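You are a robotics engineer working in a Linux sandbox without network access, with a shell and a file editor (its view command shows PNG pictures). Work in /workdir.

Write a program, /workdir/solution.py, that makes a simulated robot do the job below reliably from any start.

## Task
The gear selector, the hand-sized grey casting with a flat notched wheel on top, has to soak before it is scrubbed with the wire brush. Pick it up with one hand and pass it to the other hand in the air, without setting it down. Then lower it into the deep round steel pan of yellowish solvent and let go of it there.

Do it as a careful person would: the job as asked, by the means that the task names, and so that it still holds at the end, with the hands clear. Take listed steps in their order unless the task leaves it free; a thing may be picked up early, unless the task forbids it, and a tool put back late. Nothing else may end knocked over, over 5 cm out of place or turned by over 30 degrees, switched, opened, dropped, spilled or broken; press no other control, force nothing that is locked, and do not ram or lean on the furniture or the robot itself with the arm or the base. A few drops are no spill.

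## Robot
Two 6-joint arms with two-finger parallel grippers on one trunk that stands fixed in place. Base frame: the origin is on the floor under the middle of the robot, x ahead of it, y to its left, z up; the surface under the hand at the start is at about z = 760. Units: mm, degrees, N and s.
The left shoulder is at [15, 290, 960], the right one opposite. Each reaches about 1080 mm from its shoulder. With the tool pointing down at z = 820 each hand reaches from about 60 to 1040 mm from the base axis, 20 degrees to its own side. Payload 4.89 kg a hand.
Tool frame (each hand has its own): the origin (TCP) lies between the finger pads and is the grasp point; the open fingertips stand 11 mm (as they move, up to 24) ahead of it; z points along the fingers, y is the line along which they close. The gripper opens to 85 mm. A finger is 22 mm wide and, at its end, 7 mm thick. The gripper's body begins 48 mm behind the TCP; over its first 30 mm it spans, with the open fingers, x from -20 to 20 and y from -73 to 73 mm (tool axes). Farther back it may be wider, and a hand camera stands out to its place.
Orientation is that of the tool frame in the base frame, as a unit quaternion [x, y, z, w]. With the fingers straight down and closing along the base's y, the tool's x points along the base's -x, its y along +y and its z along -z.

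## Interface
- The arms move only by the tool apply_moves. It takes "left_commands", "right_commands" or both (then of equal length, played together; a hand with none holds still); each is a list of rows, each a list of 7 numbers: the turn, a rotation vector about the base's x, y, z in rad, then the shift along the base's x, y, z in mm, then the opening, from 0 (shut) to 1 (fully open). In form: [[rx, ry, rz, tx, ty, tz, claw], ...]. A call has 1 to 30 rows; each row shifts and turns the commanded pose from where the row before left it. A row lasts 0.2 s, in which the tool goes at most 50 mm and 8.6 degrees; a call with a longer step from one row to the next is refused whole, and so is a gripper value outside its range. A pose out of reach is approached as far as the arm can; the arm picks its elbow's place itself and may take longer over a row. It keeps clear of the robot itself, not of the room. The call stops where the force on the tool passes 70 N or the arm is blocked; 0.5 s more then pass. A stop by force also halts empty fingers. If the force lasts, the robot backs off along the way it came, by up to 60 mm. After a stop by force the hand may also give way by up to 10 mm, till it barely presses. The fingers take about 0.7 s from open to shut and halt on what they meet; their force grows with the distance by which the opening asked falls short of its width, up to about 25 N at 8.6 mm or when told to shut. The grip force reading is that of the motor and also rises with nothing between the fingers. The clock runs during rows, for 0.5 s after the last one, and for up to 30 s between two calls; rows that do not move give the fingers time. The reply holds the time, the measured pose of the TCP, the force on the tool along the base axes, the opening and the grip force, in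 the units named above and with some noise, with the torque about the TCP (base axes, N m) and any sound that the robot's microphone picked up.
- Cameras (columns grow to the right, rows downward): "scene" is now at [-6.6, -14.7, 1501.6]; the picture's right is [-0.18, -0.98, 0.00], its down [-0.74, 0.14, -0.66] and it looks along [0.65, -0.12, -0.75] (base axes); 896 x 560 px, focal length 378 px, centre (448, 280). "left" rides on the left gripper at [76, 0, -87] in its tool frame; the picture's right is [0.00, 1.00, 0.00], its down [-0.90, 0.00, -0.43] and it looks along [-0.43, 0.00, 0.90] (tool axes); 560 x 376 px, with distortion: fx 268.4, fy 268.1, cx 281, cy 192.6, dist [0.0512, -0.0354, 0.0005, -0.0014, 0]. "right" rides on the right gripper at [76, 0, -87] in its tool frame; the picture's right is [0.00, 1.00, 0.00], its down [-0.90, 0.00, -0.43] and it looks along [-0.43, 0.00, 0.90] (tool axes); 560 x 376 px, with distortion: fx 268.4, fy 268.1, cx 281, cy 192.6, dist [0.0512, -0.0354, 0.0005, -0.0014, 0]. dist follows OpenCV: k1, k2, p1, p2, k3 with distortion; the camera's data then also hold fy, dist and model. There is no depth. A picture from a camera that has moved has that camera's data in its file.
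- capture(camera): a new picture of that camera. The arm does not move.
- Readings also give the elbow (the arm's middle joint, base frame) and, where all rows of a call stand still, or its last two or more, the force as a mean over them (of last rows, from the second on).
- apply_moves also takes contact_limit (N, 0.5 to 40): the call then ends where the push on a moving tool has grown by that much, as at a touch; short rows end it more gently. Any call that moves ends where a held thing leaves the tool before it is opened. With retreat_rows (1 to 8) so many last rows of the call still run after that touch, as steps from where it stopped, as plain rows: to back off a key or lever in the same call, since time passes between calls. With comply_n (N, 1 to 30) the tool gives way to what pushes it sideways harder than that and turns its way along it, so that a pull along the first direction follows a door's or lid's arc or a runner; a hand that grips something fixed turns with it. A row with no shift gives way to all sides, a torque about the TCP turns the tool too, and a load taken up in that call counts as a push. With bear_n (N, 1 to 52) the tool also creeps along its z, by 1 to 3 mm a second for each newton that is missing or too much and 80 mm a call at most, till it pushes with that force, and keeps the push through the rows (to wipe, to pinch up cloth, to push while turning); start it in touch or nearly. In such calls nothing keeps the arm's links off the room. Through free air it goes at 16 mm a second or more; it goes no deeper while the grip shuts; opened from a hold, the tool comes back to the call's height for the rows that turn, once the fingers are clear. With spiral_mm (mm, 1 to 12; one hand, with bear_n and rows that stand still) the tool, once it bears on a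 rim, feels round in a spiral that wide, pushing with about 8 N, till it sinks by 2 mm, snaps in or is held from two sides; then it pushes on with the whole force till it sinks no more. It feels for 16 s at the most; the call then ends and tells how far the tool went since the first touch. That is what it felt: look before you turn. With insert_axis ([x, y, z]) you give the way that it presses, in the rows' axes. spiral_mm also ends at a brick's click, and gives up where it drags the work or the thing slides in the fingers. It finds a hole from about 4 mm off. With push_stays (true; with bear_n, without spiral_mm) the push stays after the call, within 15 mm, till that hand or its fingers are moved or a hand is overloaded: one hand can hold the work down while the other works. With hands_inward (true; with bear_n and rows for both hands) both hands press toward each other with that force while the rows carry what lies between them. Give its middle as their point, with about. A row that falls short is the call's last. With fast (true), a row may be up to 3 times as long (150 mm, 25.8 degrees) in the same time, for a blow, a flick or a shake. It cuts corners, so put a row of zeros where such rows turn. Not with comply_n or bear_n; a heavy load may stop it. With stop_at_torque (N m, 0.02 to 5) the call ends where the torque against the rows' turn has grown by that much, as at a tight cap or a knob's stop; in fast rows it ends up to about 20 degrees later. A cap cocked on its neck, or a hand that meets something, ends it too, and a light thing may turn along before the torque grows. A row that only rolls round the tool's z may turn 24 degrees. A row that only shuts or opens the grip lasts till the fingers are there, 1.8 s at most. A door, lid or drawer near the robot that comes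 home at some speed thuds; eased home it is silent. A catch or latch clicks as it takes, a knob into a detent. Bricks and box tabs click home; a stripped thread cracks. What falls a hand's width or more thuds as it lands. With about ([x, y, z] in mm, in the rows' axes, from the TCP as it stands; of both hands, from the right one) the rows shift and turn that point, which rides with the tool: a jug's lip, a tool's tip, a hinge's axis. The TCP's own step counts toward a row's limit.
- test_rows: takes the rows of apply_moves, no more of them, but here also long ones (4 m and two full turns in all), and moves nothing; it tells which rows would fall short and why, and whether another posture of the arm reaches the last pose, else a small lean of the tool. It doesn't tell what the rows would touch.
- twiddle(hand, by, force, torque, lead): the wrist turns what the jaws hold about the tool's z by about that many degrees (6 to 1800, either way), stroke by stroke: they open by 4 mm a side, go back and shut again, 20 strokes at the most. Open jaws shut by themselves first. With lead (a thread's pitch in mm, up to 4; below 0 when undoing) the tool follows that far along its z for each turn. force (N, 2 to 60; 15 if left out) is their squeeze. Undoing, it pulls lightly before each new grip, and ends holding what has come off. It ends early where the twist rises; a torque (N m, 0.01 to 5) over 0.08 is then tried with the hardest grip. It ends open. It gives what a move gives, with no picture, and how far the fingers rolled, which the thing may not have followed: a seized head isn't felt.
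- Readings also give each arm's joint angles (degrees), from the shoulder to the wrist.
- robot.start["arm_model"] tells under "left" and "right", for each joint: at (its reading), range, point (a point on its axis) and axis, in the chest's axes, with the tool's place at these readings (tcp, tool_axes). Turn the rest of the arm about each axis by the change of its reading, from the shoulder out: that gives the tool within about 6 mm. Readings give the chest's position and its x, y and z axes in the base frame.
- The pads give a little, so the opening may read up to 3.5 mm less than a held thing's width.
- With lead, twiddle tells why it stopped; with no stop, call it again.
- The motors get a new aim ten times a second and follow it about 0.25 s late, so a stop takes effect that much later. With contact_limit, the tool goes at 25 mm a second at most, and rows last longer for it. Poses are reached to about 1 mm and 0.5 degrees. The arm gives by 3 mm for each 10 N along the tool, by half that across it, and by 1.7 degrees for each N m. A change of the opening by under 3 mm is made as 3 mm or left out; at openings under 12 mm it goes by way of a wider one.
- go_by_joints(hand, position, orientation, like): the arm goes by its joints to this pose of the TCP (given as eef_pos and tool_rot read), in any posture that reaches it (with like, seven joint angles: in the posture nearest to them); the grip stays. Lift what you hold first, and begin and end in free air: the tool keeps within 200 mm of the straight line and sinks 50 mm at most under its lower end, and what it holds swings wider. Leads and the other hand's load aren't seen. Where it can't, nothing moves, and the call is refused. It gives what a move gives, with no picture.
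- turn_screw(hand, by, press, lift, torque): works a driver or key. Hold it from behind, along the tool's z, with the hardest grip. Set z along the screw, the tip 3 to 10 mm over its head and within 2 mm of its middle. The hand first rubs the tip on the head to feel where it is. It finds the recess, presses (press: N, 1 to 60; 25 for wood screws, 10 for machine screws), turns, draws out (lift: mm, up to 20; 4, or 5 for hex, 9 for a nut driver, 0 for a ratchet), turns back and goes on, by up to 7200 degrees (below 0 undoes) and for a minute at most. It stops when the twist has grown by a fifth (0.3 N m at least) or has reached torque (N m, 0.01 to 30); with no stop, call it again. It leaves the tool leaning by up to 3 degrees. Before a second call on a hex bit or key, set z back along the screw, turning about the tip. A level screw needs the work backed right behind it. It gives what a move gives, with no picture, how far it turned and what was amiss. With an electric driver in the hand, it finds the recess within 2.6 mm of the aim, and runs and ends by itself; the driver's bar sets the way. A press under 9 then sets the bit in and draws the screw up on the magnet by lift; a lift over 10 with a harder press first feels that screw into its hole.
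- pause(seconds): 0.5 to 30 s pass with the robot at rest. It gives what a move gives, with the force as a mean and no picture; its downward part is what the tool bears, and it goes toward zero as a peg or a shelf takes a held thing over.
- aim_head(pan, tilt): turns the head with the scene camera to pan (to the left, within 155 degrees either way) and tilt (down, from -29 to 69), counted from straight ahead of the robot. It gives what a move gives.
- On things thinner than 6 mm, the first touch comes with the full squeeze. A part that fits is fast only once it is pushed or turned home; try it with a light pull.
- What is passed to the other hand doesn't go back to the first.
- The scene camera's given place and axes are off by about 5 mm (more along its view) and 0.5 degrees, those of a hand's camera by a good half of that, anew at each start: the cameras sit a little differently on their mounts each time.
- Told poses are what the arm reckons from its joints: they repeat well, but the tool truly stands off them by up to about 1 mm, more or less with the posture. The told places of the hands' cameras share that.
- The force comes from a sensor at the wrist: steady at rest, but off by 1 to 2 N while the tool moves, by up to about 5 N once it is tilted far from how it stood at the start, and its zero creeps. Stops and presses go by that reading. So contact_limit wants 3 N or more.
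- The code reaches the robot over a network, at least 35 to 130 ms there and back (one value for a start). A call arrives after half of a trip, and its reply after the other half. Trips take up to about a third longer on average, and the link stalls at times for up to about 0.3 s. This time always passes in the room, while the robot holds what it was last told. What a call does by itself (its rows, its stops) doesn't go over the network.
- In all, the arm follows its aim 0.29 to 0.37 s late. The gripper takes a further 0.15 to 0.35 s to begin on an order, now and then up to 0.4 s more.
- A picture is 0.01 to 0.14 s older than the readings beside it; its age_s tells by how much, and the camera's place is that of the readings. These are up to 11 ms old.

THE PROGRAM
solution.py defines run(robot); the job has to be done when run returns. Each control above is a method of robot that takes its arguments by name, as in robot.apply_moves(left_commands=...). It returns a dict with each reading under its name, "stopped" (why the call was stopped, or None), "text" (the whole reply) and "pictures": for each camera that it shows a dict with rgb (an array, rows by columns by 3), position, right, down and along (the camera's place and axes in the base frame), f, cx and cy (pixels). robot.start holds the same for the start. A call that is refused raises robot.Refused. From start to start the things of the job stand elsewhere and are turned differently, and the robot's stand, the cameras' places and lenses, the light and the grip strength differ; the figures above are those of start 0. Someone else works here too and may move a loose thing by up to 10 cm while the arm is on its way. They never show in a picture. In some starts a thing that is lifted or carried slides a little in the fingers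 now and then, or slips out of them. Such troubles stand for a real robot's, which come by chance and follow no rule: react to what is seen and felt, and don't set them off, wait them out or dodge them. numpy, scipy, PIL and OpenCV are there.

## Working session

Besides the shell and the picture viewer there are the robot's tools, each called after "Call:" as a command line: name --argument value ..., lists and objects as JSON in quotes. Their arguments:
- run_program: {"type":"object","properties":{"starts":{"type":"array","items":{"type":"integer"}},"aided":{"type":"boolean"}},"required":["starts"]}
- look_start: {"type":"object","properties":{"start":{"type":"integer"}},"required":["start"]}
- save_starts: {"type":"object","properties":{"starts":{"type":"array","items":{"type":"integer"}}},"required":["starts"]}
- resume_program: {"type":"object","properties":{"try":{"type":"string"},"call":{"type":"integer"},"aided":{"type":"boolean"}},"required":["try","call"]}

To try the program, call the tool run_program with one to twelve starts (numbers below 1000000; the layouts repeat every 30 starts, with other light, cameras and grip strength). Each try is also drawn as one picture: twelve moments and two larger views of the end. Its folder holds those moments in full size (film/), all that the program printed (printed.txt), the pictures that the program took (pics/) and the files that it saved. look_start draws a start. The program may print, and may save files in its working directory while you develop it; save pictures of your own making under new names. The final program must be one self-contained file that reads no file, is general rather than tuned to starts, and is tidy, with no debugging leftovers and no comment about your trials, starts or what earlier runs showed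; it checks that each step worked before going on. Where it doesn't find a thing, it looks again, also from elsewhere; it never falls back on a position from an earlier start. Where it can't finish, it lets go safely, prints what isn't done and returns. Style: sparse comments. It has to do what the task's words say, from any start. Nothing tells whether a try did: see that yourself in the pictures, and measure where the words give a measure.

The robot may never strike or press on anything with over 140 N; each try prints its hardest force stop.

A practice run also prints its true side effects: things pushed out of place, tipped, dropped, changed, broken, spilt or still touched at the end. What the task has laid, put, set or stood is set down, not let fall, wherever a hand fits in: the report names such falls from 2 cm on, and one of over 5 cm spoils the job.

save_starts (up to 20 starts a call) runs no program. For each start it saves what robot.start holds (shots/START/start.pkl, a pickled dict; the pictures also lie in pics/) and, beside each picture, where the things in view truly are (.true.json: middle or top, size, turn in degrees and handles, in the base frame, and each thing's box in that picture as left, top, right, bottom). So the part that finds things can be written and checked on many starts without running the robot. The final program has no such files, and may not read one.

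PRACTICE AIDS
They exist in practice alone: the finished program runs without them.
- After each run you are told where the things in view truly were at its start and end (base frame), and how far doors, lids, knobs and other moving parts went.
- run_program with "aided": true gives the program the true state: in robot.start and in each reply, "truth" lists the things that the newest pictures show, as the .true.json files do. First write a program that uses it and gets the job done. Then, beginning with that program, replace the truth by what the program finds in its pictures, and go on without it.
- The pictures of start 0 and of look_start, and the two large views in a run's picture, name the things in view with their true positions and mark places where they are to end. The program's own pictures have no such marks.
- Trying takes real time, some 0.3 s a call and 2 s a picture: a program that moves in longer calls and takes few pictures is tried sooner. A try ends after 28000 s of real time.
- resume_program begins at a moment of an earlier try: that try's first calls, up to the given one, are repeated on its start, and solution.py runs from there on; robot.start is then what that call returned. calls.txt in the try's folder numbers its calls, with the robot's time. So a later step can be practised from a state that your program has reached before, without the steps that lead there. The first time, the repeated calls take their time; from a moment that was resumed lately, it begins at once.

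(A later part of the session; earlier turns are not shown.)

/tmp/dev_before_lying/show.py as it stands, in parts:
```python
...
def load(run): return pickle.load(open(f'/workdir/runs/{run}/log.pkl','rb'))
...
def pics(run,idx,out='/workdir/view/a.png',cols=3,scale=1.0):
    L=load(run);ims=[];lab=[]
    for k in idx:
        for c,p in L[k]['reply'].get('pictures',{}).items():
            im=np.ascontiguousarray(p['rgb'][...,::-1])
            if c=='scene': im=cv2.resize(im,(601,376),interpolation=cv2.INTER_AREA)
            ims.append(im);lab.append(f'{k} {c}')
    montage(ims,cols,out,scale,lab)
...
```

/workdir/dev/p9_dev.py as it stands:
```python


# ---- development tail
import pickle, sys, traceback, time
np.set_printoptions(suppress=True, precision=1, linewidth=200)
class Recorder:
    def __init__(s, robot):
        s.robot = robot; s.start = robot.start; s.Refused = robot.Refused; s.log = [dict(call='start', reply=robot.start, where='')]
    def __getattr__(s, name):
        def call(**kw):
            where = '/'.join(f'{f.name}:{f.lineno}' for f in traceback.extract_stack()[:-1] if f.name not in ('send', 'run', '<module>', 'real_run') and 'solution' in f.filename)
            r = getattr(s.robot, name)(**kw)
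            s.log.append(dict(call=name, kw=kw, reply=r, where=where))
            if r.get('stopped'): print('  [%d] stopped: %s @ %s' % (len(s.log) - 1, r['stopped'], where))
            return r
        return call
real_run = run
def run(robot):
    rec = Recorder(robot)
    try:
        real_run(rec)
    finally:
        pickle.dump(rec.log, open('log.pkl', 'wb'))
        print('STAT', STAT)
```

```bash
cd /workdir && python dev/show.py 017_start1 17 110 | cut -c1-150; python - <<'E'
import sys;sys.path.insert(0,'/workdir/dev')
from show import *
L=load('017_start1')
ks=[k for k,l in enumerate(L) if l['call']=='capture' and k>87][:6];print(ks)
pics('017_start1',ks)
E
```

```text
 17  70.3 apply_m 7/seize:727/set_opening:723/do:760 l [1026.  118.  812.] w77.3 F[-1.2, 0.5, 0.4]
 18  72.3 apply_m 3/pick:1000/go:716/feel:708/do:760 l [1027.  118.  837.] w77.3 F[-1.5, 1.0, -4.9]
 19   0.0 capture eck_grip:1017/view:733/picture:771 left part [1028.  118.  784.] tilt 0 l: [-1.2 -0.1 53. ] z[ 0.5   0.04 -0.86]
 20  81.8 apply_m ing_in:1011/go:716/feel:708/do:760 l [828.  94. 915.] w77.3 F[-1.4, 1.1, -5.0]
 21  88.8 apply_m resent:1027/go:716/feel:708/do:760 l [575. 187. 913.] w66.5 F[0.8, 1.5, 0.6]
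 22  90.2 apply_m ecover:1120/set_opening:723/do:760 l [575. 187. 913.] w82.3 F[1.0, 1.5, 0.7]
 23  93.7 apply_m recover:1121/feel:708/do:760       l [601. 161. 972.] w82.3 F[0.5, 1.6, 0.4]
 24  96.7 apply_m 21/rise:909/go:716/feel:708/do:760 l [ 602.  161. 1030.] w82.3 F[0.3, 1.9, 0.5]
 25  98.2 apply_m verlook:922/set_opening:723/do:760 l [ 601.  161. 1030.] w85.2 F[0.5, 2.0, 0.6]
 26 100.7 apply_m verlook:923/go:716/feel:708/do:760 l [ 575.  187. 1080.] w85.2 F[0.1, 0.7, 0.4]
 27   0.0 capture :924/look:741/view:733/picture:771 left part [810. 212. 822.] tilt 174
 28 106.6 apply_m verlook:923/go:716/feel:708/do:760 l [ 800.  216. 1035.] w85.2 F[-0.5, 1.1, 0.4]
 29   0.0 capture :924/look:741/view:733/picture:771 left part [810. 212. 822.] tilt 174
 30 108.9 apply_m 03/pick:991/set_opening:723/do:760 l [ 800.  216. 1035.] w70.3 F[-0.3, 1.0, 0.5]
 31 111.2 apply_m ach_for:978/go:716/feel:708/do:760 l [ 779.  180. 1050.] w70.3 F[-0.1, 1.2, 0.3]
 32 116.3 apply_m ach_for:980/go:716/feel:708/do:760 l [829. 192. 953.] w70.3 F[-0.4, 1.2, 0.2]
 33   0.0 capture :982/look:741/view:733/picture:771 left part [810. 212. 822.] tilt 174
 34 120.6 apply_m ach_for:980/go:716/feel:708/do:760 l [820. 206. 869.] w70.3 F[0.0, 0.9, 0.6]
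 35 123.2 apply_m ach_for:985/go:716/feel:708/do:760 l [818. 211. 824.] w70.3 F[0.0, 0.8, 0.2]
 36 124.7 apply_m 7/seize:727/set_opening:723/do:760 l [818. 211. 825.] w54.5 F[0.1, 0.8, 1.0]
 37 126.6 apply_m 3/pick:1000/go:716/feel:708/do:760 l [818. 211. 849.] w54.5 F[-0.1, 0.9, -4.1]
 38 129.7 apply_m ing_in:1011/go:716/feel:708/do:760 l [770. 198. 888.] w44.4 F[-0.1, 0.8, 0.4]
 39 131.0 apply_m ecover:1120/set_opening:723/do:760 l [770. 198. 888.] w59.3 F[0.1, 1.2, 0.2]
 40 134.5 apply_m recover:1121/feel:708/do:760       l [774. 190. 958.] w59.3 F[-0.2, 0.9, 0.0]
 41 138.1 apply_m 21/rise:909/go:716/feel:708/do:760 l [ 774.  190. 1030.] w59.3 F[0.1, 0.9, 0.1]
 42 139.6 apply_m verlook:922/set_opening:723/do:760 l [ 774.  190. 1030.] w85.2 F[0.3, 0.8, 0.1]
 43 142.0 apply_m verlook:923/go:716/feel:708/do:760 l [ 763.  198. 1080.] w85.2 F[0.3, 0.3, 0.0]
 44   0.0 capture :924/look:741/view:733/picture:771 left part [772. 146. 822.] tilt 174
 45 146.7 apply_m verlook:923/go:716/feel:708/do:760 l [ 771.  148. 1035.] w85.2 F[-0.2, 0.5, 0.8]
 46   0.0 capture :924/look:741/view:733/picture:771 left part [772. 146. 822.] tilt 174
 47 148.8 apply_m 03/pick:991/set_opening:723/do:760 l [ 771.  149. 1035.] w70.3 F[-0.2, 0.7, 0.7]
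 48 150.7 apply_m ach_for:978/go:716/feel:708/do:760 l [ 743.  112. 1050.] w70.3 F[0.1, 1.5, 0.4]
 49 155.8 apply_m ach_for:980/go:716/feel:708/do:760 l [792. 122. 953.] w70.3 F[-0.4, 1.4, 0.6]
 50   0.0 capture :982/look:741/view:733/picture:771 left part [772. 146. 822.] tilt 174
 51 160.2 apply_m ach_for:980/go:716/feel:708/do:760 l [781. 136. 867.] w70.3 F[0.3, 1.2, 0.4]
 52 162.7 apply_m ach_for:985/go:716/feel:708/do:760 l [779. 142. 825.] w70.3 F[-0.1, 0.8, 0.2]
 53 164.3 apply_m 7/seize:727/set_opening:723/do:760 l [779. 142. 825.] w54.5 F[-0.5, 0.8, 2.0]
 54 166.2 apply_m 3/pick:1000/go:716/feel:708/do:760 l [780. 142. 849.] w54.5 F[-0.1, 0.8, -4.0]
 55 170.5 apply_m ing_in:1011/go:716/feel:708/do:760 l [731. 132. 925.] w54.0 F[0.1, 0.7, -4.1]
 56 175.2 apply_m resent:1027/go:716/feel:708/do:760 l [666. 157. 924.] w44.4 F[-0.1, 0.6, 0.2]
 57 176.5 apply_m ecover:1120/set_opening:723/do:760 l [666. 157. 924.] w59.3 F[0.2, 0.3, 0.2]
 58 180.0 apply_m recover:1121/feel:708/do:760       l [665. 157. 994.] w59.3 F[0.0, 0.9, 0.1]
 59 182.2 apply_m 21/rise:909/go:716/feel:708/do:760 l [ 665.  157. 1031.] w59.3 F[-0.2, 0.5, 0.1]
 60 183.7 apply_m verlook:922/set_opening:723/do:760 l [ 665.  157. 1031.] w85.2 F[-0.3, 0.8, 0.1]
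 61 188.0 apply_m verlook:923/go:716/feel:708/do:760 l [ 661.  149. 1080.] w85.2 F[0.4, 0.8, 0.4]
 62   0.0 capture :924/look:741/view:733/picture:771 left part [729. 215. 822.] tilt 174
 63 193.1 apply_m verlook:923/go:716/feel:708/do:760 l [ 728.  216. 1035.] w85.2 F[-0.1, 0.4, 0.5]
 64   0.0 capture :924/look:741/view:733/picture:771 left part [729. 215. 822.] tilt 174
 65 195.2 apply_m 03/pick:991/set_opening:723/do:760 l [ 728.  216. 1035.] w70.3 F[0.1, 0.6, 0.6]
 66 198.8 apply_m ach_for:978/go:716/feel:708/do:760 l [ 707.  195. 1050.] w70.3 F[0.0, 1.0, 0.0]
 67 203.8 apply_m ach_for:980/go:716/feel:708/do:760 l [756. 209. 953.] w70.3 F[-0.1, 0.8, 0.3]
 68   0.0 capture :982/look:741/view:733/picture:771 left part [729. 215. 822.] tilt 174
 69 208.1 apply_m ach_for:980/go:716/feel:708/do:760 l [742. 216. 870.] w70.3 F[-0.1, 0.9, 0.0]
 70 210.7 apply_m ach_for:985/go:716/feel:708/do:760 l [737. 219. 825.] w70.3 F[0.0, 0.7, 0.3]
 71 212.2 apply_m 7/seize:727/set_opening:723/do:760 l [737. 219. 825.] w54.5 F[0.0, 0.8, 1.5]
 72 214.1 apply_m 3/pick:1000/go:716/feel:708/do:760 l [738. 219. 850.] w54.0 F[0.0, 0.8, -4.5]
 73 218.0 apply_m ing_in:1011/go:716/feel:708/do:760 l [718. 213. 926.] w54.0 F[0.1, 1.0, -3.8]
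 74 220.7 apply_m resent:1027/go:716/feel:708/do:760 l [665. 208. 923.] w54.0 F[0.2, 0.6, -3.9]
 75 223.6 apply_m resent:1028/go:716/feel:708/do:760 l [677. 216. 942.] w54.0 F[0.5, -0.2, -3.5]
 76 224.9 apply_m d_over:1034/set_opening:723/do:760 r [ 380. -620. 1100.] w70.3 F[0.6, 0.2, 0.5]
 77 231.0 apply_m d_over:1035/go:716/feel:708/do:760 r [ 542.  108. 1099.] w70.3 F[1.4, -0.4, 0.1]
 78 232.7 apply_m d_over:1036/go:716/feel:708/do:760 r [589. 140. 997.] w70.3 F[0.5, 0.4, 0.2]
 79 235.1 apply_m d_over:1042/go:716/feel:708/do:760 r [610. 155. 976.] w70.3 F[1.8, 0.9, 0.2]
 80 238.0 apply_m 105/hand_over:1043/feel:708/do:760 r [647. 180. 940.] w70.3 F[-0.8, 0.2, -0.1]
 81 239.5 apply_m 3/seize:727/set_opening:723/do:760 r [647. 180. 940.] w55.9 F[-1.0, -0.1, -0.5]
 82 240.8 apply_m d_over:1050/set_opening:723/do:760 l [678. 215. 943.] w70.3 F[0.3, -0.3, 0.9]
 83 243.3 apply_m d_over:1051/go:716/feel:708/do:760 l [699. 232. 978.] w70.3 F[0.3, -0.6, 0.9]
 84 244.9 apply_m d_over:1053/go:716/feel:708/do:760 l [ 737.  258. 1038.] w70.3 F[0.7, -0.3, 0.7]
 85 249.6 apply_m 54/park:915/go:716/feel:708/do:760 l [ 380.  619. 1099.] w70.3 F[0.1, 0.2, 0.1]
 86 250.9 apply_m 54/park:916/set_opening:723/do:760 l [ 380.  619. 1099.] w85.2 F[0.3, 0.3, 0.2]
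 87 254.1 apply_m /hover:1060/go:716/feel:708/do:760 r [606. -22. 949.] w44.4 F[0.4, 0.3, 0.0]
 88 255.5 apply_m ecover:1120/set_opening:723/do:760 r [607. -22. 949.] w59.3 F[0.5, 0.4, -0.4]
 89 259.0 apply_m recover:1121/feel:708/do:760       r [ 586.  -29. 1016.] w59.3 F[0.5, 0.0, -0.3]
 90 260.2 apply_m 21/rise:909/go:716/feel:708/do:760 r [ 586.  -29. 1030.] w59.3 F[1.5, 0.2, -0.4]
 91 261.7 apply_m verlook:922/set_opening:723/do:760 r [ 586.  -29. 1030.] w85.2 F[1.3, 0.0, -0.5]
 92 266.9 apply_m verlook:923/go:716/feel:708/do:760 r [ 637.   -3. 1080.] w85.2 F[0.6, -0.3, 0.8]
 93   0.0 capture :924/look:741/view:733/picture:771 right part [ 611. -248.  822.] tilt 174
 94 271.4 apply_m verlook:923/go:716/feel:708/do:760 r [ 730.  -18. 1080.] w85.2 F[0.6, -0.4, 0.8]
 95   0.0 capture :924/look:741/view:733/picture:771 right part [ 611. -248.  822.] tilt 174
 96 277.1 apply_m verlook:923/go:716/feel:708/do:760 r [ 641.  107. 1080.] w85.2 F[0.9, 0.0, 0.1]
 97   0.0 capture :924/look:741/view:733/picture:771 right
 98 283.9 apply_m verlook:923/go:716/feel:708/do:760 r [ 697. -163. 1080.] w85.2 F[0.3, 0.2, -0.1]
 99   0.0 capture :924/look:741/view:733/picture:771 right part [ 611. -248.  822.] tilt 174
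100 289.4 apply_m verlook:923/go:716/feel:708/do:760 r [ 613. -249. 1035.] w85.2 F[0.8, -0.3, 0.9]
101   0.0 capture :924/look:741/view:733/picture:771 right part [ 611. -248.  822.] tilt 174
102 292.3 apply_m verlook:923/go:716/feel:708/do:760 r [ 614. -246. 1080.] w85.2 F[0.5, -0.4, 0.0]
103   0.0 capture :924/look:741/view:733/picture:771 right part [ 611. -248.  822.] tilt 174
104 297.3 apply_m verlook:923/go:716/feel:708/do:760 r [ 614. -247. 1035.] w85.2 F[1.1, -0.1, 0.4]
105   0.0 capture :924/look:741/view:733/picture:771 right part [ 611. -248.  822.] tilt 174
106 300.2 apply_m verlook:923/go:716/feel:708/do:760 r [ 614. -248. 1080.] w85.2 F[1.1, 0.5, 0.0]
107   0.0 capture :924/look:741/view:733/picture:771 right part [ 611. -248.  822.] tilt 174
108 305.2 apply_m verlook:923/go:716/feel:708/do:760 r [ 613. -248. 1035.] w85.2 F[1.1, -0.1, 0.7]
109   0.0 capture :924/look:741/view:733/picture:771 right part [ 611. -248.  822.] tilt 174
110 307.9 apply_m verlook:923/go:716/feel:708/do:760 r [ 614. -246. 1080.] w85.2 F[1.4, 0.8, -1.6]
[93, 95, 97, 99, 101, 103]
```

View /workdir/view/a.png

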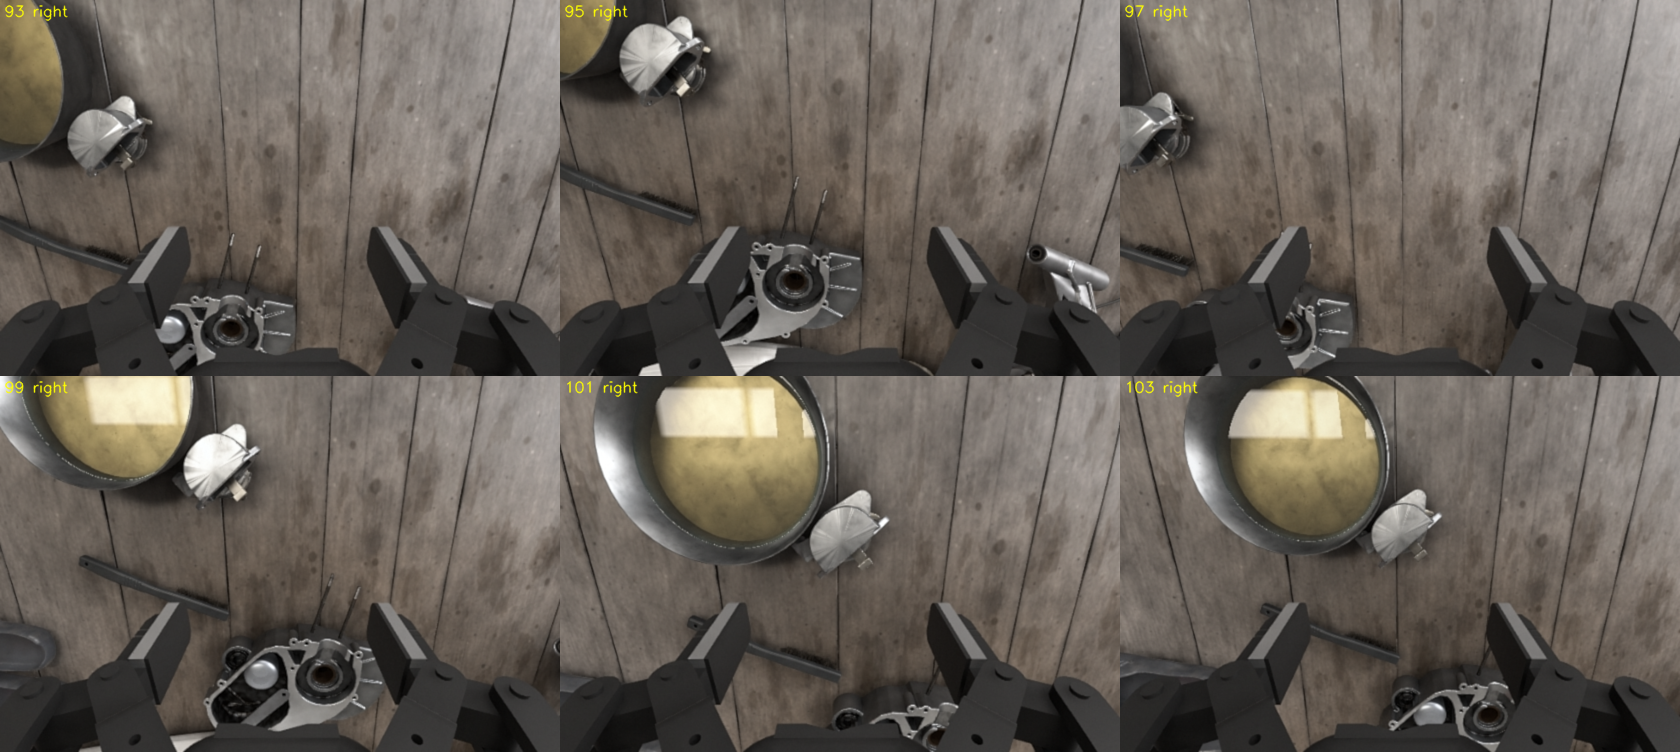

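```bash
cd /workdir && ls && cat build.sh && wc -l dev/*.py && cat dev/p1_geometry.py dev/p2_vision.py
```

```text
build.sh
dev
pics
runs
shots
solution.py
start0
view
#!/bin/bash
cd /workdir
cat dev/p1_*.py dev/p2_*.py dev/p3_*.py dev/p4_*.py dev/p5_*.py > dev/vis.py
if [ "$1" = final ]; then cp dev/vis.py solution.py; else cat dev/vis.py dev/p9_dev.py > solution.py; fi
python -c "import ast;ast.parse(open('solution.py').read())" && wc -l solution.py
    37 dev/ba.py
    48 dev/base.py
    30 dev/geo.py
    34 dev/kin.py
    96 dev/mock.py
    59 dev/model.py
    12 dev/mont.py
    60 dev/p1_geometry.py
   384 dev/p2_vision.py
   129 dev/p3_grips.py
   198 dev/p4_arms.py
   369 dev/p5_job.py
    24 dev/p9_dev.py
    26 dev/reach.py
    32 dev/show.py
    17 dev/solid.py
    26 dev/util.py
  1140 dev/vis.py
    13 dev/xhead.py
     6 dev/xwrap.py
  2740 total
"""Pick up the gear selector, pass it to the other hand in the air and lower it into the pan."""
import itertools

import cv2
import numpy as np
from scipy.optimize import least_squares, minimize
from scipy.spatial import ConvexHull
from scipy.spatial.distance import cdist
from scipy.spatial.transform import Rotation

BENCH = 760.0
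X, Y, Z = np.eye(3)
DOWN = np.diag([-1.0, 1.0, -1.0])


# ---------------------------------------------------------------- poses (4 x 4, mm and degrees)

def turn(axis, angle):
    return Rotation.from_rotvec(np.radians(angle) * np.asarray(axis, float)).as_matrix()


def frame(rot=None, pos=(0, 0, 0)):
    pose = np.eye(4)
    pose[:3, :3] = np.eye(3) if rot is None else rot
    pose[:3, 3] = pos
    return pose


def shift(step):
    return frame(None, step)


def twist(six):
    return frame(turn(six[3:], 1.0), six[:3])


def carry(pose, points):
    return np.asarray(points, float) @ pose[:3, :3].T + pose[:3, 3]


def gap(a, b):
    """Distance and angle between two poses."""
    angle = Rotation.from_matrix(a[:3, :3] @ b[:3, :3].T).magnitude()
    return np.linalg.norm(a[:3, 3] - b[:3, 3]), np.degrees(angle)


def heading(angle):
    angle = np.radians(angle)
    return np.stack([np.cos(angle), np.sin(angle), 0 * angle], -1)


def bearing(vector):
    return np.degrees(np.arctan2(vector[1], vector[0]))


def unit(vectors):
    return vectors / np.maximum(np.linalg.norm(vectors, axis=-1, keepdims=True), 1e-9)


inv = np.linalg.inv


# ---------------------------------------------------------------- pictures

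class View:
    """A picture with its camera; mount corrects the camera's told place."""

    def __init__(self, picture, mount=None):
        self.rgb = np.ascontiguousarray(picture['rgb'])
        axes = np.column_stack([picture[k] for k in ('right', 'down', 'along')])
        self.pose = frame(Rotation.from_matrix(axes).as_matrix(), picture['position'])
        if mount is not None:
            self.pose = self.pose @ mount
        self.focal = np.array([picture['f'], picture.get('fy', picture['f'])], float)
        self.centre = np.array([picture['cx'], picture['cy']], float)
        self.dist = np.array(picture.get('dist', np.zeros(5)), float)
        self.grey = cv2.GaussianBlur(self.rgb.astype(np.float32).mean(2), (0, 0), 0.6) + 12
        colour = np.log(cv2.GaussianBlur(self.rgb.astype(np.float32), (0, 0), 0.8) + 8)
        self.warmth = colour[..., 0] - colour[..., 2]
        self.clear = np.pad(np.ones(np.subtract(self.grey.shape, 4), np.uint8), 2)

    def project(self, points):
        p = (np.asarray(points, float) - self.pose[:3, 3]) @ self.pose[:3, :3]
        x, y = p[..., 0] / np.maximum(p[..., 2], 1), p[..., 1] / np.maximum(p[..., 2], 1)
        k1, k2, p1, p2, k3 = self.dist
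        r2 = np.minimum(x * x + y * y, 2.2)
        scale = 1 + r2 * (k1 + r2 * (k2 + r2 * k3))
        bent = np.stack([x * scale + 2 * p1 * x * y + p2 * (r2 + 2 * x * x),
                         y * scale + 2 * p2 * x * y + p1 * (r2 + 2 * y * y)], -1)
        return np.where(p[..., 2:] > 1, bent * self.focal + self.centre, -1e4)

    def hide(self, points):
        """Leave out what lies behind the hull of these points."""
        cv2.fillConvexPoly(self.clear, cv2.convexHull(self.project(points).astype(np.int32)), 0)

    def shows(self, pixels):
        at = np.clip(np.round(pixels), 0, np.array(self.clear.shape[::-1]) - 1).astype(int)
        return self.clear[at[..., 1], at[..., 0]] > 0

    def sample(self, pixels, image=None):
        image = self.grey if image is None else image
        return cv2.remap(image, pixels.astype(np.float32), None, cv2.INTER_LINEAR,
                         borderMode=cv2.BORDER_REPLICATE)

    def edges(self, image, middle, span, blur, faint):
        """The image's edges, as complex numbers of size 0 to 1, on a level square; and where that is shown."""
        pixels = self.project(middle + np.stack([*np.meshgrid(span, span), np.zeros((len(span),) * 2)], -1))
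        slope, shown = slopes(self.sample(pixels, image), blur), self.shows(pixels)
        return slope / np.hypot(abs(slope), faint) * cv2.erode(np.uint8(shown), None), shown


def slopes(image, blur):
    image = cv2.GaussianBlur(image.astype(np.float32), (0, 0), blur)
    return cv2.Sobel(image, cv2.CV_32F, 1, 0) + 1j * cv2.Sobel(image, cv2.CV_32F, 0, 1)


def correlate(image, pattern):
    if np.iscomplexobj(image):
        return correlate(image.real, pattern.real) + correlate(image.imag, pattern.imag)
    return cv2.matchTemplate(image.astype(np.float32), pattern.astype(np.float32), cv2.TM_CCORR)


def peak(match):
    """The place of the best match, in cells from the middle, and its value."""
    row, col = np.unravel_index(np.argmax(match), match.shape)
    return np.array([col - len(match) // 2, row - len(match) // 2, 0.0]), float(match[row, col])


def circle_match(edges, shown, radius, width, order, least_shown):
    """How well the edges meet a circle (in cells); of order 1 it is brighter inside, of order 2 either way."""
    ring = np.arange(-63, 64)
    spoke = np.add.outer(1j * ring, ring) + 1e-6
    band = np.exp(-0.5 * ((abs(spoke) - radius) / width) ** 2)
    band /= band.sum()
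    return correlate(edges ** order, band * (-spoke / abs(spoke)) ** order) \
        / np.maximum(correlate(shown, band), least_shown)


# A row of an outline: a point, the edge's direction, the way to its bright side, 1 if that is known.

def straight(a, b, bright, count):
    along = unit(np.subtract(b, a))
    return np.array([[*p, *along, *bright, 1] for p in np.linspace(a, b, count)], float)


def round_edge(centre, radius, count, span=180, known=1):
    out = heading(np.linspace(-span, span, count, endpoint=span < 180))
    return np.column_stack([np.add(centre, radius * out), np.cross(Z, out), out, np.full(count, known)])


def polyline(corners, z, count):
    """Level edges through the corners, bright on their left."""
    corners = [np.array([x, y, z]) for x, y in corners]
    return np.vstack([straight(0.75 * a + 0.25 * b, 0.25 * a + 0.75 * b, unit(np.cross(Z, b - a)), count)
                      for a, b in zip(corners, corners[1:])])


def fit_outline(view, outline, pose, spread, reaches):
    """Pull a pose onto the picture's edges. Gives it with the share of the outline that is met."""
    points, along, across, known = np.split(outline, [3, 6, 9], 1)
    six = np.zeros(6)
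    for reach in reaches:
        now = pose @ twist(six)
        pixels = view.project(carry(now, points))
        tangent = unit(view.project(carry(now, points + along)) - pixels)
        normal = view.project(carry(now, points + across)) - pixels
        normal = unit(normal - tangent * np.sum(normal * tangent, 1, keepdims=True))
        steps = np.arange(-reach - 0.75, reach + 0.76, 0.25)
        profile = view.sample(pixels[:, None] + steps[:, None] * normal[:, None])
        slope = (profile[:, 6:] - profile[:, :-6]) / profile.mean(1, keepdims=True)
        slope = np.where(known, slope, abs(slope)) * view.shows(pixels)[:, None]
        best = np.argmax(slope * (1 - 0.5 * (steps[3:-3] / reach) ** 2), 1)
        weight = np.clip(slope[np.arange(len(best)), best] / 0.12, 0, 1)
        target = np.sum(pixels * normal, 1) + steps[3:-3][best]

        def misses(six):
            return np.sum(view.project(carry(pose @ twist(six), points)) * normal, 1) - target

        def cost(six):
            miss = misses(six)
            return np.r_[weight * miss / (1 + (miss / (0.3 * reach)) ** 2) ** 0.25, six / spread]

        six = least_squares(cost, six, max_nfev=8).x
    return pose @ twist(six), float(np.mean(weight * (abs(misses(six)) < 0.9)))


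# ---------------------------------------------------------------- the hand cameras' true places

PADS = np.vstack([edge for s in (-1, 1) for edge in (
    straight((11, 44 * s, -25), (11, 44 * s, 6), s * Y, 12),
    straight((11, 49.25 * s, -25), (11, 49.25 * s, -3), -s * Y, 8),
    straight((11, 45 * s, -26.4), (11, 48.2 * s, -26.4), Z, 5),
    straight((-11.1, 42.6 * s, -24), (-11.1, 42.6 * s, 6), -X, 10),
    straight((-6, 42.6 * s, 11), (6, 42.6 * s, 11), Z, 6))])


def find_mount(view, tool):
    """The correction of a hand camera's place that lays the open pads on their picture."""
    to_camera = inv(view.pose) @ tool
    outline = PADS.copy()
    outline[:, :3] = carry(to_camera, PADS[:, :3])
    for k in (3, 6):
        outline[:, k:k + 3] = PADS[:, k:k + 3] @ to_camera[:3, :3].T
    spread = np.array([5, 5, 5, 0.8, 0.8, 0.8])
    fits = [fit_outline(view, outline, view.pose @ shift((dx, dy, 0)), spread, (9, 5, 3, 2))
            for dx in (-4, 0, 4) for dy in (-3, 3)]
    pose, share = max(fits, key=lambda fit: fit[1])
    return inv(pose) @ view.pose, share


# ---------------------------------------------------------------- the selector's shape
# Its frame: origin under the wheel's axis, x toward the cable block, z up through the wheel.

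def prism(corners, low, high):
    """Points on the side walls of an upright prism."""
    corners = np.array(corners, float)
    ring = np.vstack([np.linspace(a, b, int(np.linalg.norm(b - a) / 4) + 1, endpoint=False)
                      for a, b in zip(corners, np.roll(corners, -1, 0))])
    return np.array([[x, y, z] for x, y in ring for z in np.linspace(low, high, int((high - low) / 6) + 2)])


def block(x0, x1, y0, y1, low, high):
    return prism([(x0, y0), (x1, y0), (x1, y1), (x0, y1)], low, high)


def arc(radius, first, last):
    return list(radius * heading(np.arange(first, last + 1, 15.0))[:, :2])


WHEEL_TOP = 54.8
WHEEL_RADIUS = 38.6
FOOT_FRONT, FOOT_BACK = -23.0, 32.5
MIDDLE = np.array([0, 0, WHEEL_TOP / 2])
SOLIDS = {
    'foot': prism([(41.5, -23), *(np.array(arc(1, 0, 180)) * (41.5, 37.5) - (0, 5)), (-41.5, -23)], 0, 38),
    'plate': prism([*arc(34.5, -155, 100), (-25, 32.5), (-52, 29), (-58, 25), (-60, 18), (-48, 0)], 38, 42),
    'flange': np.vstack([block(-57, 57, -23, -17, 16, 26), block(-36, 36, -23, -17, 0, 42)]),
    'shift arm': block(-7, 7, -52, -23, 23, 27),
    'knob': block(-8, 8, -52, -44, 11, 29),
    'bracket': block(30, 46, 12, 28, 24, 44),
    'cable block': block(46, 61, 4, 37, 34, 57),
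    'wheel': prism(arc(WHEEL_RADIUS, 0, 345), 45, WHEEL_TOP),
    'clamp': block(4, 20, -27, -18, 56, 62),
    'lever': prism([(-37, 27), (-43, 29), (-48, 26), (-45, 0), (-52, -13), (-47, -16), (-35, 0)], 56, 60)}
CORNERS = [points[ConvexHull(points).vertices] for points in SOLIDS.values()]
SELECTOR = np.vstack(list(SOLIDS.values()))
# What points up in each of the ways that it can rest.
RESTS = unit(np.array([(0, 0, 1), (-0.03, -0.09, -1), (0.12, -0.98, 0.12), (-0.52, 0.72, -0.45), (0.34, 0.81, -0.48),
                       (0.97, 0.11, -0.21)]))


def levelled(rot, up):
    """The attitude nearest to rot in which this direction of the selector points up."""
    return Rotation.align_vectors([Z], [rot @ up])[0].as_matrix() @ rot


def resting(rot, place, floor):
    """The selector's pose in this attitude, on a floor, with its middle over a place."""
    return frame(rot, (*(place - rot @ MIDDLE)[:2], floor - np.min(SELECTOR @ rot[2])))


def middle_of(part):
    return carry(part, MIDDLE)


# ---------------------------------------------------------------- the selector, seen by its wheel

HOLES = [((20, 12.3), 4.0), ((-13.8, 16.2), 3.1), ((-7.7, -19.7), 1.8)]
SLOT = [(8, -17), (8, -13.4), (16.5, -13.4), (16.5, -17)]
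TEETH = [(-25.7, 26.5)] + [tuple((27.3, 34.8)[k % 2] * heading(144 + 9 * k)[:2]) for k in range(9)] \
    + [(-26, -26.5)]
WHEEL = np.vstack([round_edge((0, 0, 0), WHEEL_RADIUS, 44, 130, known=0),
                   round_edge((0, 0, 1), 6.2, 8, known=0),
                   *[round_edge((*at, 0), radius, int(3 * radius) + 1) for at, radius in HOLES],
                   polyline(SLOT, 0, 2), polyline(TEETH, 0, 4)])


def fit_wheel(view, pose, spread, reaches=(5, 3, 2, 2)):
    top, share = fit_outline(view, WHEEL, pose @ shift(WHEEL_TOP * Z), np.array(spread, float), reaches)
    return top @ shift(-WHEEL_TOP * Z), share


def wheel_pattern():
    """The wheel from above at 1 px a mm: its shades, and where they hold."""
    def fine(points):
        return np.round((np.array(points) + 40) * 8 + 3.5).astype(np.int32)

    shade, valid = np.zeros((2, 648, 648), np.float32)
    cv2.circle(valid, fine((0, 0)).tolist(), 8 * 36, 1, -1)
    cv2.fillPoly(valid, [fine([(2, -18), (23, -18), (23, -32), (2, -32)])], 0)
    cv2.fillPoly(shade, [fine(TEETH + [(-40, -40), (-40, 40)])], -0.7)
    cv2.fillPoly(shade, [fine(SLOT)], -1)
    for at, radius in HOLES:
        cv2.circle(shade, fine(at).tolist(), int(8 * radius), -1, -1)
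    return [cv2.resize(a, (81, 81), interpolation=cv2.INTER_AREA) for a in (shade, valid)]


def match_wheel(view, plane, half, yaws):
    """Where the wheel's pattern is met best, within half mm of a selector pose and in its plane."""
    span = np.arange(-half - 40, half + 41.0)
    grid = np.stack([*np.meshgrid(span, span), np.full((len(span),) * 2, WHEEL_TOP)], -1)
    pixels = view.project(carry(plane, grid))
    flat = np.log(view.sample(pixels))
    flat = (cv2.GaussianBlur(flat, (0, 0), 0.8) - cv2.GaussianBlur(flat, (0, 0), 5)) * view.shows(pixels)
    flat = np.tanh(flat / 0.25).astype(np.float32)
    shade, valid = wheel_pattern()
    shade = cv2.GaussianBlur(shade, (0, 0), 1.2) - cv2.GaussianBlur(shade, (0, 0), 5)
    shade = (shade - np.average(shade, weights=valid)) * valid
    disc = cv2.circle(np.zeros((81, 81), np.float32), (40, 40), 35, 1, -1)
    energy = cv2.matchTemplate(flat * flat, disc, cv2.TM_CCORR) + 0.01 * disc.sum()
    best, best_yaw = np.full(energy.shape, -np.inf), np.zeros(energy.shape)
    for yaw in yaws:
        turned = cv2.warpAffine(shade, cv2.getRotationMatrix2D((40, 40), -float(yaw), 1), (81, 81))
        match = cv2.matchTemplate(flat, turned, cv2.TM_CCORR)
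        best_yaw[match > best] = yaw
        best = np.maximum(best, match)
    best /= np.sqrt(energy) * np.linalg.norm(shade)
    row, col = np.unravel_index(np.argmax(best), best.shape)
    return plane @ frame(turn(Z, best_yaw[row, col]), (col - half, row - half, 0)), float(best[row, col])


def standing_in(view, near, half, floor_at):
    """The pose of the selector standing within half mm of a place, or None."""
    guess, match = match_wheel(view, shift((near[0], near[1], floor_at(near))), half, range(0, 360, 6))
    ray = carry(guess, WHEEL_TOP * Z) - view.pose[:3, 3]
    guess = shift((floor_at(guess[:3, 3]) - guess[2, 3]) * ray / ray[2]) @ guess
    pose, share = fit_wheel(view, guess, (9, 9, 0.4, 0.1, 0.1, 20))
    return pose if match > 0.42 and share > 0.62 else None


def held_in(view, expected):
    """The pose of the selector in the fingers, which may have slid or turned there, or None."""
    middle = shift(50 * Z)
    best, best_share = None, 0.6
    for tilt in (0, -12, 12, -24, 24):
        for drop in (0, 8):
            plane = expected @ middle @ frame(turn(Y, tilt), -drop * Z) @ inv(middle)
            guess, _ = match_wheel(view, plane, 16, range(-18, 19, 6))
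            pose, share = fit_wheel(view, guess, (9, 9, 9, 9, 9, 20), (8, 5, 3, 2, 2))
            if share > best_share:
                best, best_share = pose, share
        if best_share > 0.72:
            break
    return best


# ---------------------------------------------------------------- the selector, seen by its silhouette
# The grey metal is cooler in colour than the wood and the solvent.

def silhouette(view, part, middle, span):
    """The selector's outer edge as the camera sees it against a level square, with a weight of 1 in all."""
    eye, mask = view.pose[:3, 3], np.full((len(span),) * 2, 255, np.uint8)
    for corners in CORNERS:
        rays = carry(part, corners) - eye
        cells = ((eye + rays * (middle[2] - eye[2]) / rays[:, 2:] - middle)[:, :2] - span[0]) / (span[1] - span[0])
        cv2.fillConvexPoly(mask, cv2.convexHull(np.int32(16 * cells)), 0, cv2.LINE_AA, 4)
    edge = slopes(cv2.dilate(mask, None), 1.0)
    return edge / max(abs(edge).sum(), 1)


def fit_silhouette(view, part, least_shown=0.9):
    """Pull a resting pose onto the silhouette. Gives it with how well that is met."""
    middle, span = middle_of(part), np.arange(-95, 96.0)
    floor = carry(part, SELECTOR)[:, 2].min()
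    edges, shown = view.edges(view.warmth, middle, span, 1.2, 0.04)

    def posed(step):
        return resting(turn(step[2:], 1.5) @ part[:3, :3], middle + (*step[:2], 0), floor)

    def match(step):
        edge = silhouette(view, posed(step), middle, span)
        return np.vdot(edge, edges).real / max(abs(edge)[shown].sum(), least_shown)

    step = minimize(lambda step: 0.002 * np.sum(step[2:4] ** 2) - match(step), np.zeros(5), method='Nelder-Mead',
                    options={'initial_simplex': 2.5 * np.eye(6, 5) - 0.5, 'xatol': 0.2, 'fatol': 0.002}).x
    metal = np.median(view.sample(view.project(carry(posed(step), [SOLIDS['foot'] * 0.8 + 4 * Z])), view.warmth))
    around = view.project([middle + 68 * heading(np.arange(0, 360, 5.0))])
    free = (view.sample(around, view.warmth) > metal + 0.03)[view.shows(around)]
    return posed(step), float(match(step) * np.sum(free) / max(len(free), 1))


def lying_at(view, place, floor):
    """The way of lying near a place that meets the silhouette best, and how well."""
    middle, fits = np.array([place[0], place[1], floor + 30]), []
    edges, _ = view.edges(view.warmth, middle, 1.5 * np.arange(-76, 77), 1.2, 0.05)
    for up in RESTS:
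        options = []
        for yaw in range(0, 360, 10):
            part = resting(turn(Z, yaw) @ levelled(np.eye(3), up), middle, floor)
            step, match = peak(correlate(edges, silhouette(view, part, middle, 1.5 * np.arange(-58, 59))))
            options.append((shift(1.5 * step) @ part, match))
        fits += sorted(options, key=lambda fit: -fit[1])[:2]
    fits = [fit_silhouette(view, part) for part, _ in sorted(fits, key=lambda fit: -fit[1])[:3]]
    return max(fits, key=lambda fit: fit[1])


def lying_in(view, near, half, floor_at):
    """The pose of the selector resting any way up within half mm of a place, or None."""
    middle = np.array([near[0], near[1], BENCH + 30])
    edges, shown = view.edges(-view.warmth, middle, 2.0 * np.arange(-(half // 2) - 63, half // 2 + 64), 2.5, 0.04)
    blobs, fits = circle_match(edges, shown, 22, 4.5, 1, 0.9), []
    for _ in range(5):
        step, _ = peak(blobs)
        fits.append(lying_at(view, middle + 2 * step, floor_at(middle + 2 * step)))
        cv2.circle(blobs, (np.int32(step[:2]) + len(blobs) // 2).tolist(), 20, -1, -1)
    part, match = max(fits, key=lambda fit: fit[1])
    STAT.append([round(f[1], 2) for f in fits])
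    return part if match > 0.58 else None


# ---------------------------------------------------------------- the pan

PAN_RADIUS = 118.5
PAN_RIM = BENCH + 76
PAN_FLOOR = BENCH + 4.5
SOLVENT_RADIUS = 100.0
SOLVENT_LEVEL = BENCH + 30
RIM = round_edge((0, 0, 0), PAN_RADIUS, 90, known=0)


def pan_in(view, near, half, least_shown=0.6):
    """The middle of a round rim with yellowish liquid inside, within half mm of a place, or None."""
    span = 2.0 * np.arange(-(half // 2) - 63, half // 2 + 64)
    middle = np.array([near[0], near[1], PAN_RIM])
    rim = circle_match(*view.edges(np.log(view.grey), middle, span, 0.8, 0.14), PAN_RADIUS / 2, 1.2, 2, least_shown)
    solvent = circle_match(*view.edges(view.warmth, (*middle[:2], SOLVENT_LEVEL), span, 1.5, 0.1),
                           SOLVENT_RADIUS / 2, 2.2, 1, least_shown)
    step, match = peak(rim + 2 * solvent)
    if match < 1.4:
        return None
    return fit_outline(view, RIM, shift(middle + 2 * step), np.array([3, 3, 0.5, 0.1, 0.1, 0.1]), (3, 2))[0][:3, 3]


def covered_share(view, pan):
    """How much of the solvent is hidden by grey metal."""
    def warmth(radii, z):
        points = [[*pan[:2], z] + r * heading(np.arange(0, 360, 6.0)) for r in radii]
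        return view.sample(view.project(points), view.warmth)

    inside = warmth(np.sqrt(np.linspace(20, 90 ** 2, 30)), SOLVENT_LEVEL)
    return float(np.mean(inside < 0.7 * np.median(warmth([112], PAN_RIM - 10)) + 0.3 * np.percentile(inside, 85)))


STAT = []
```

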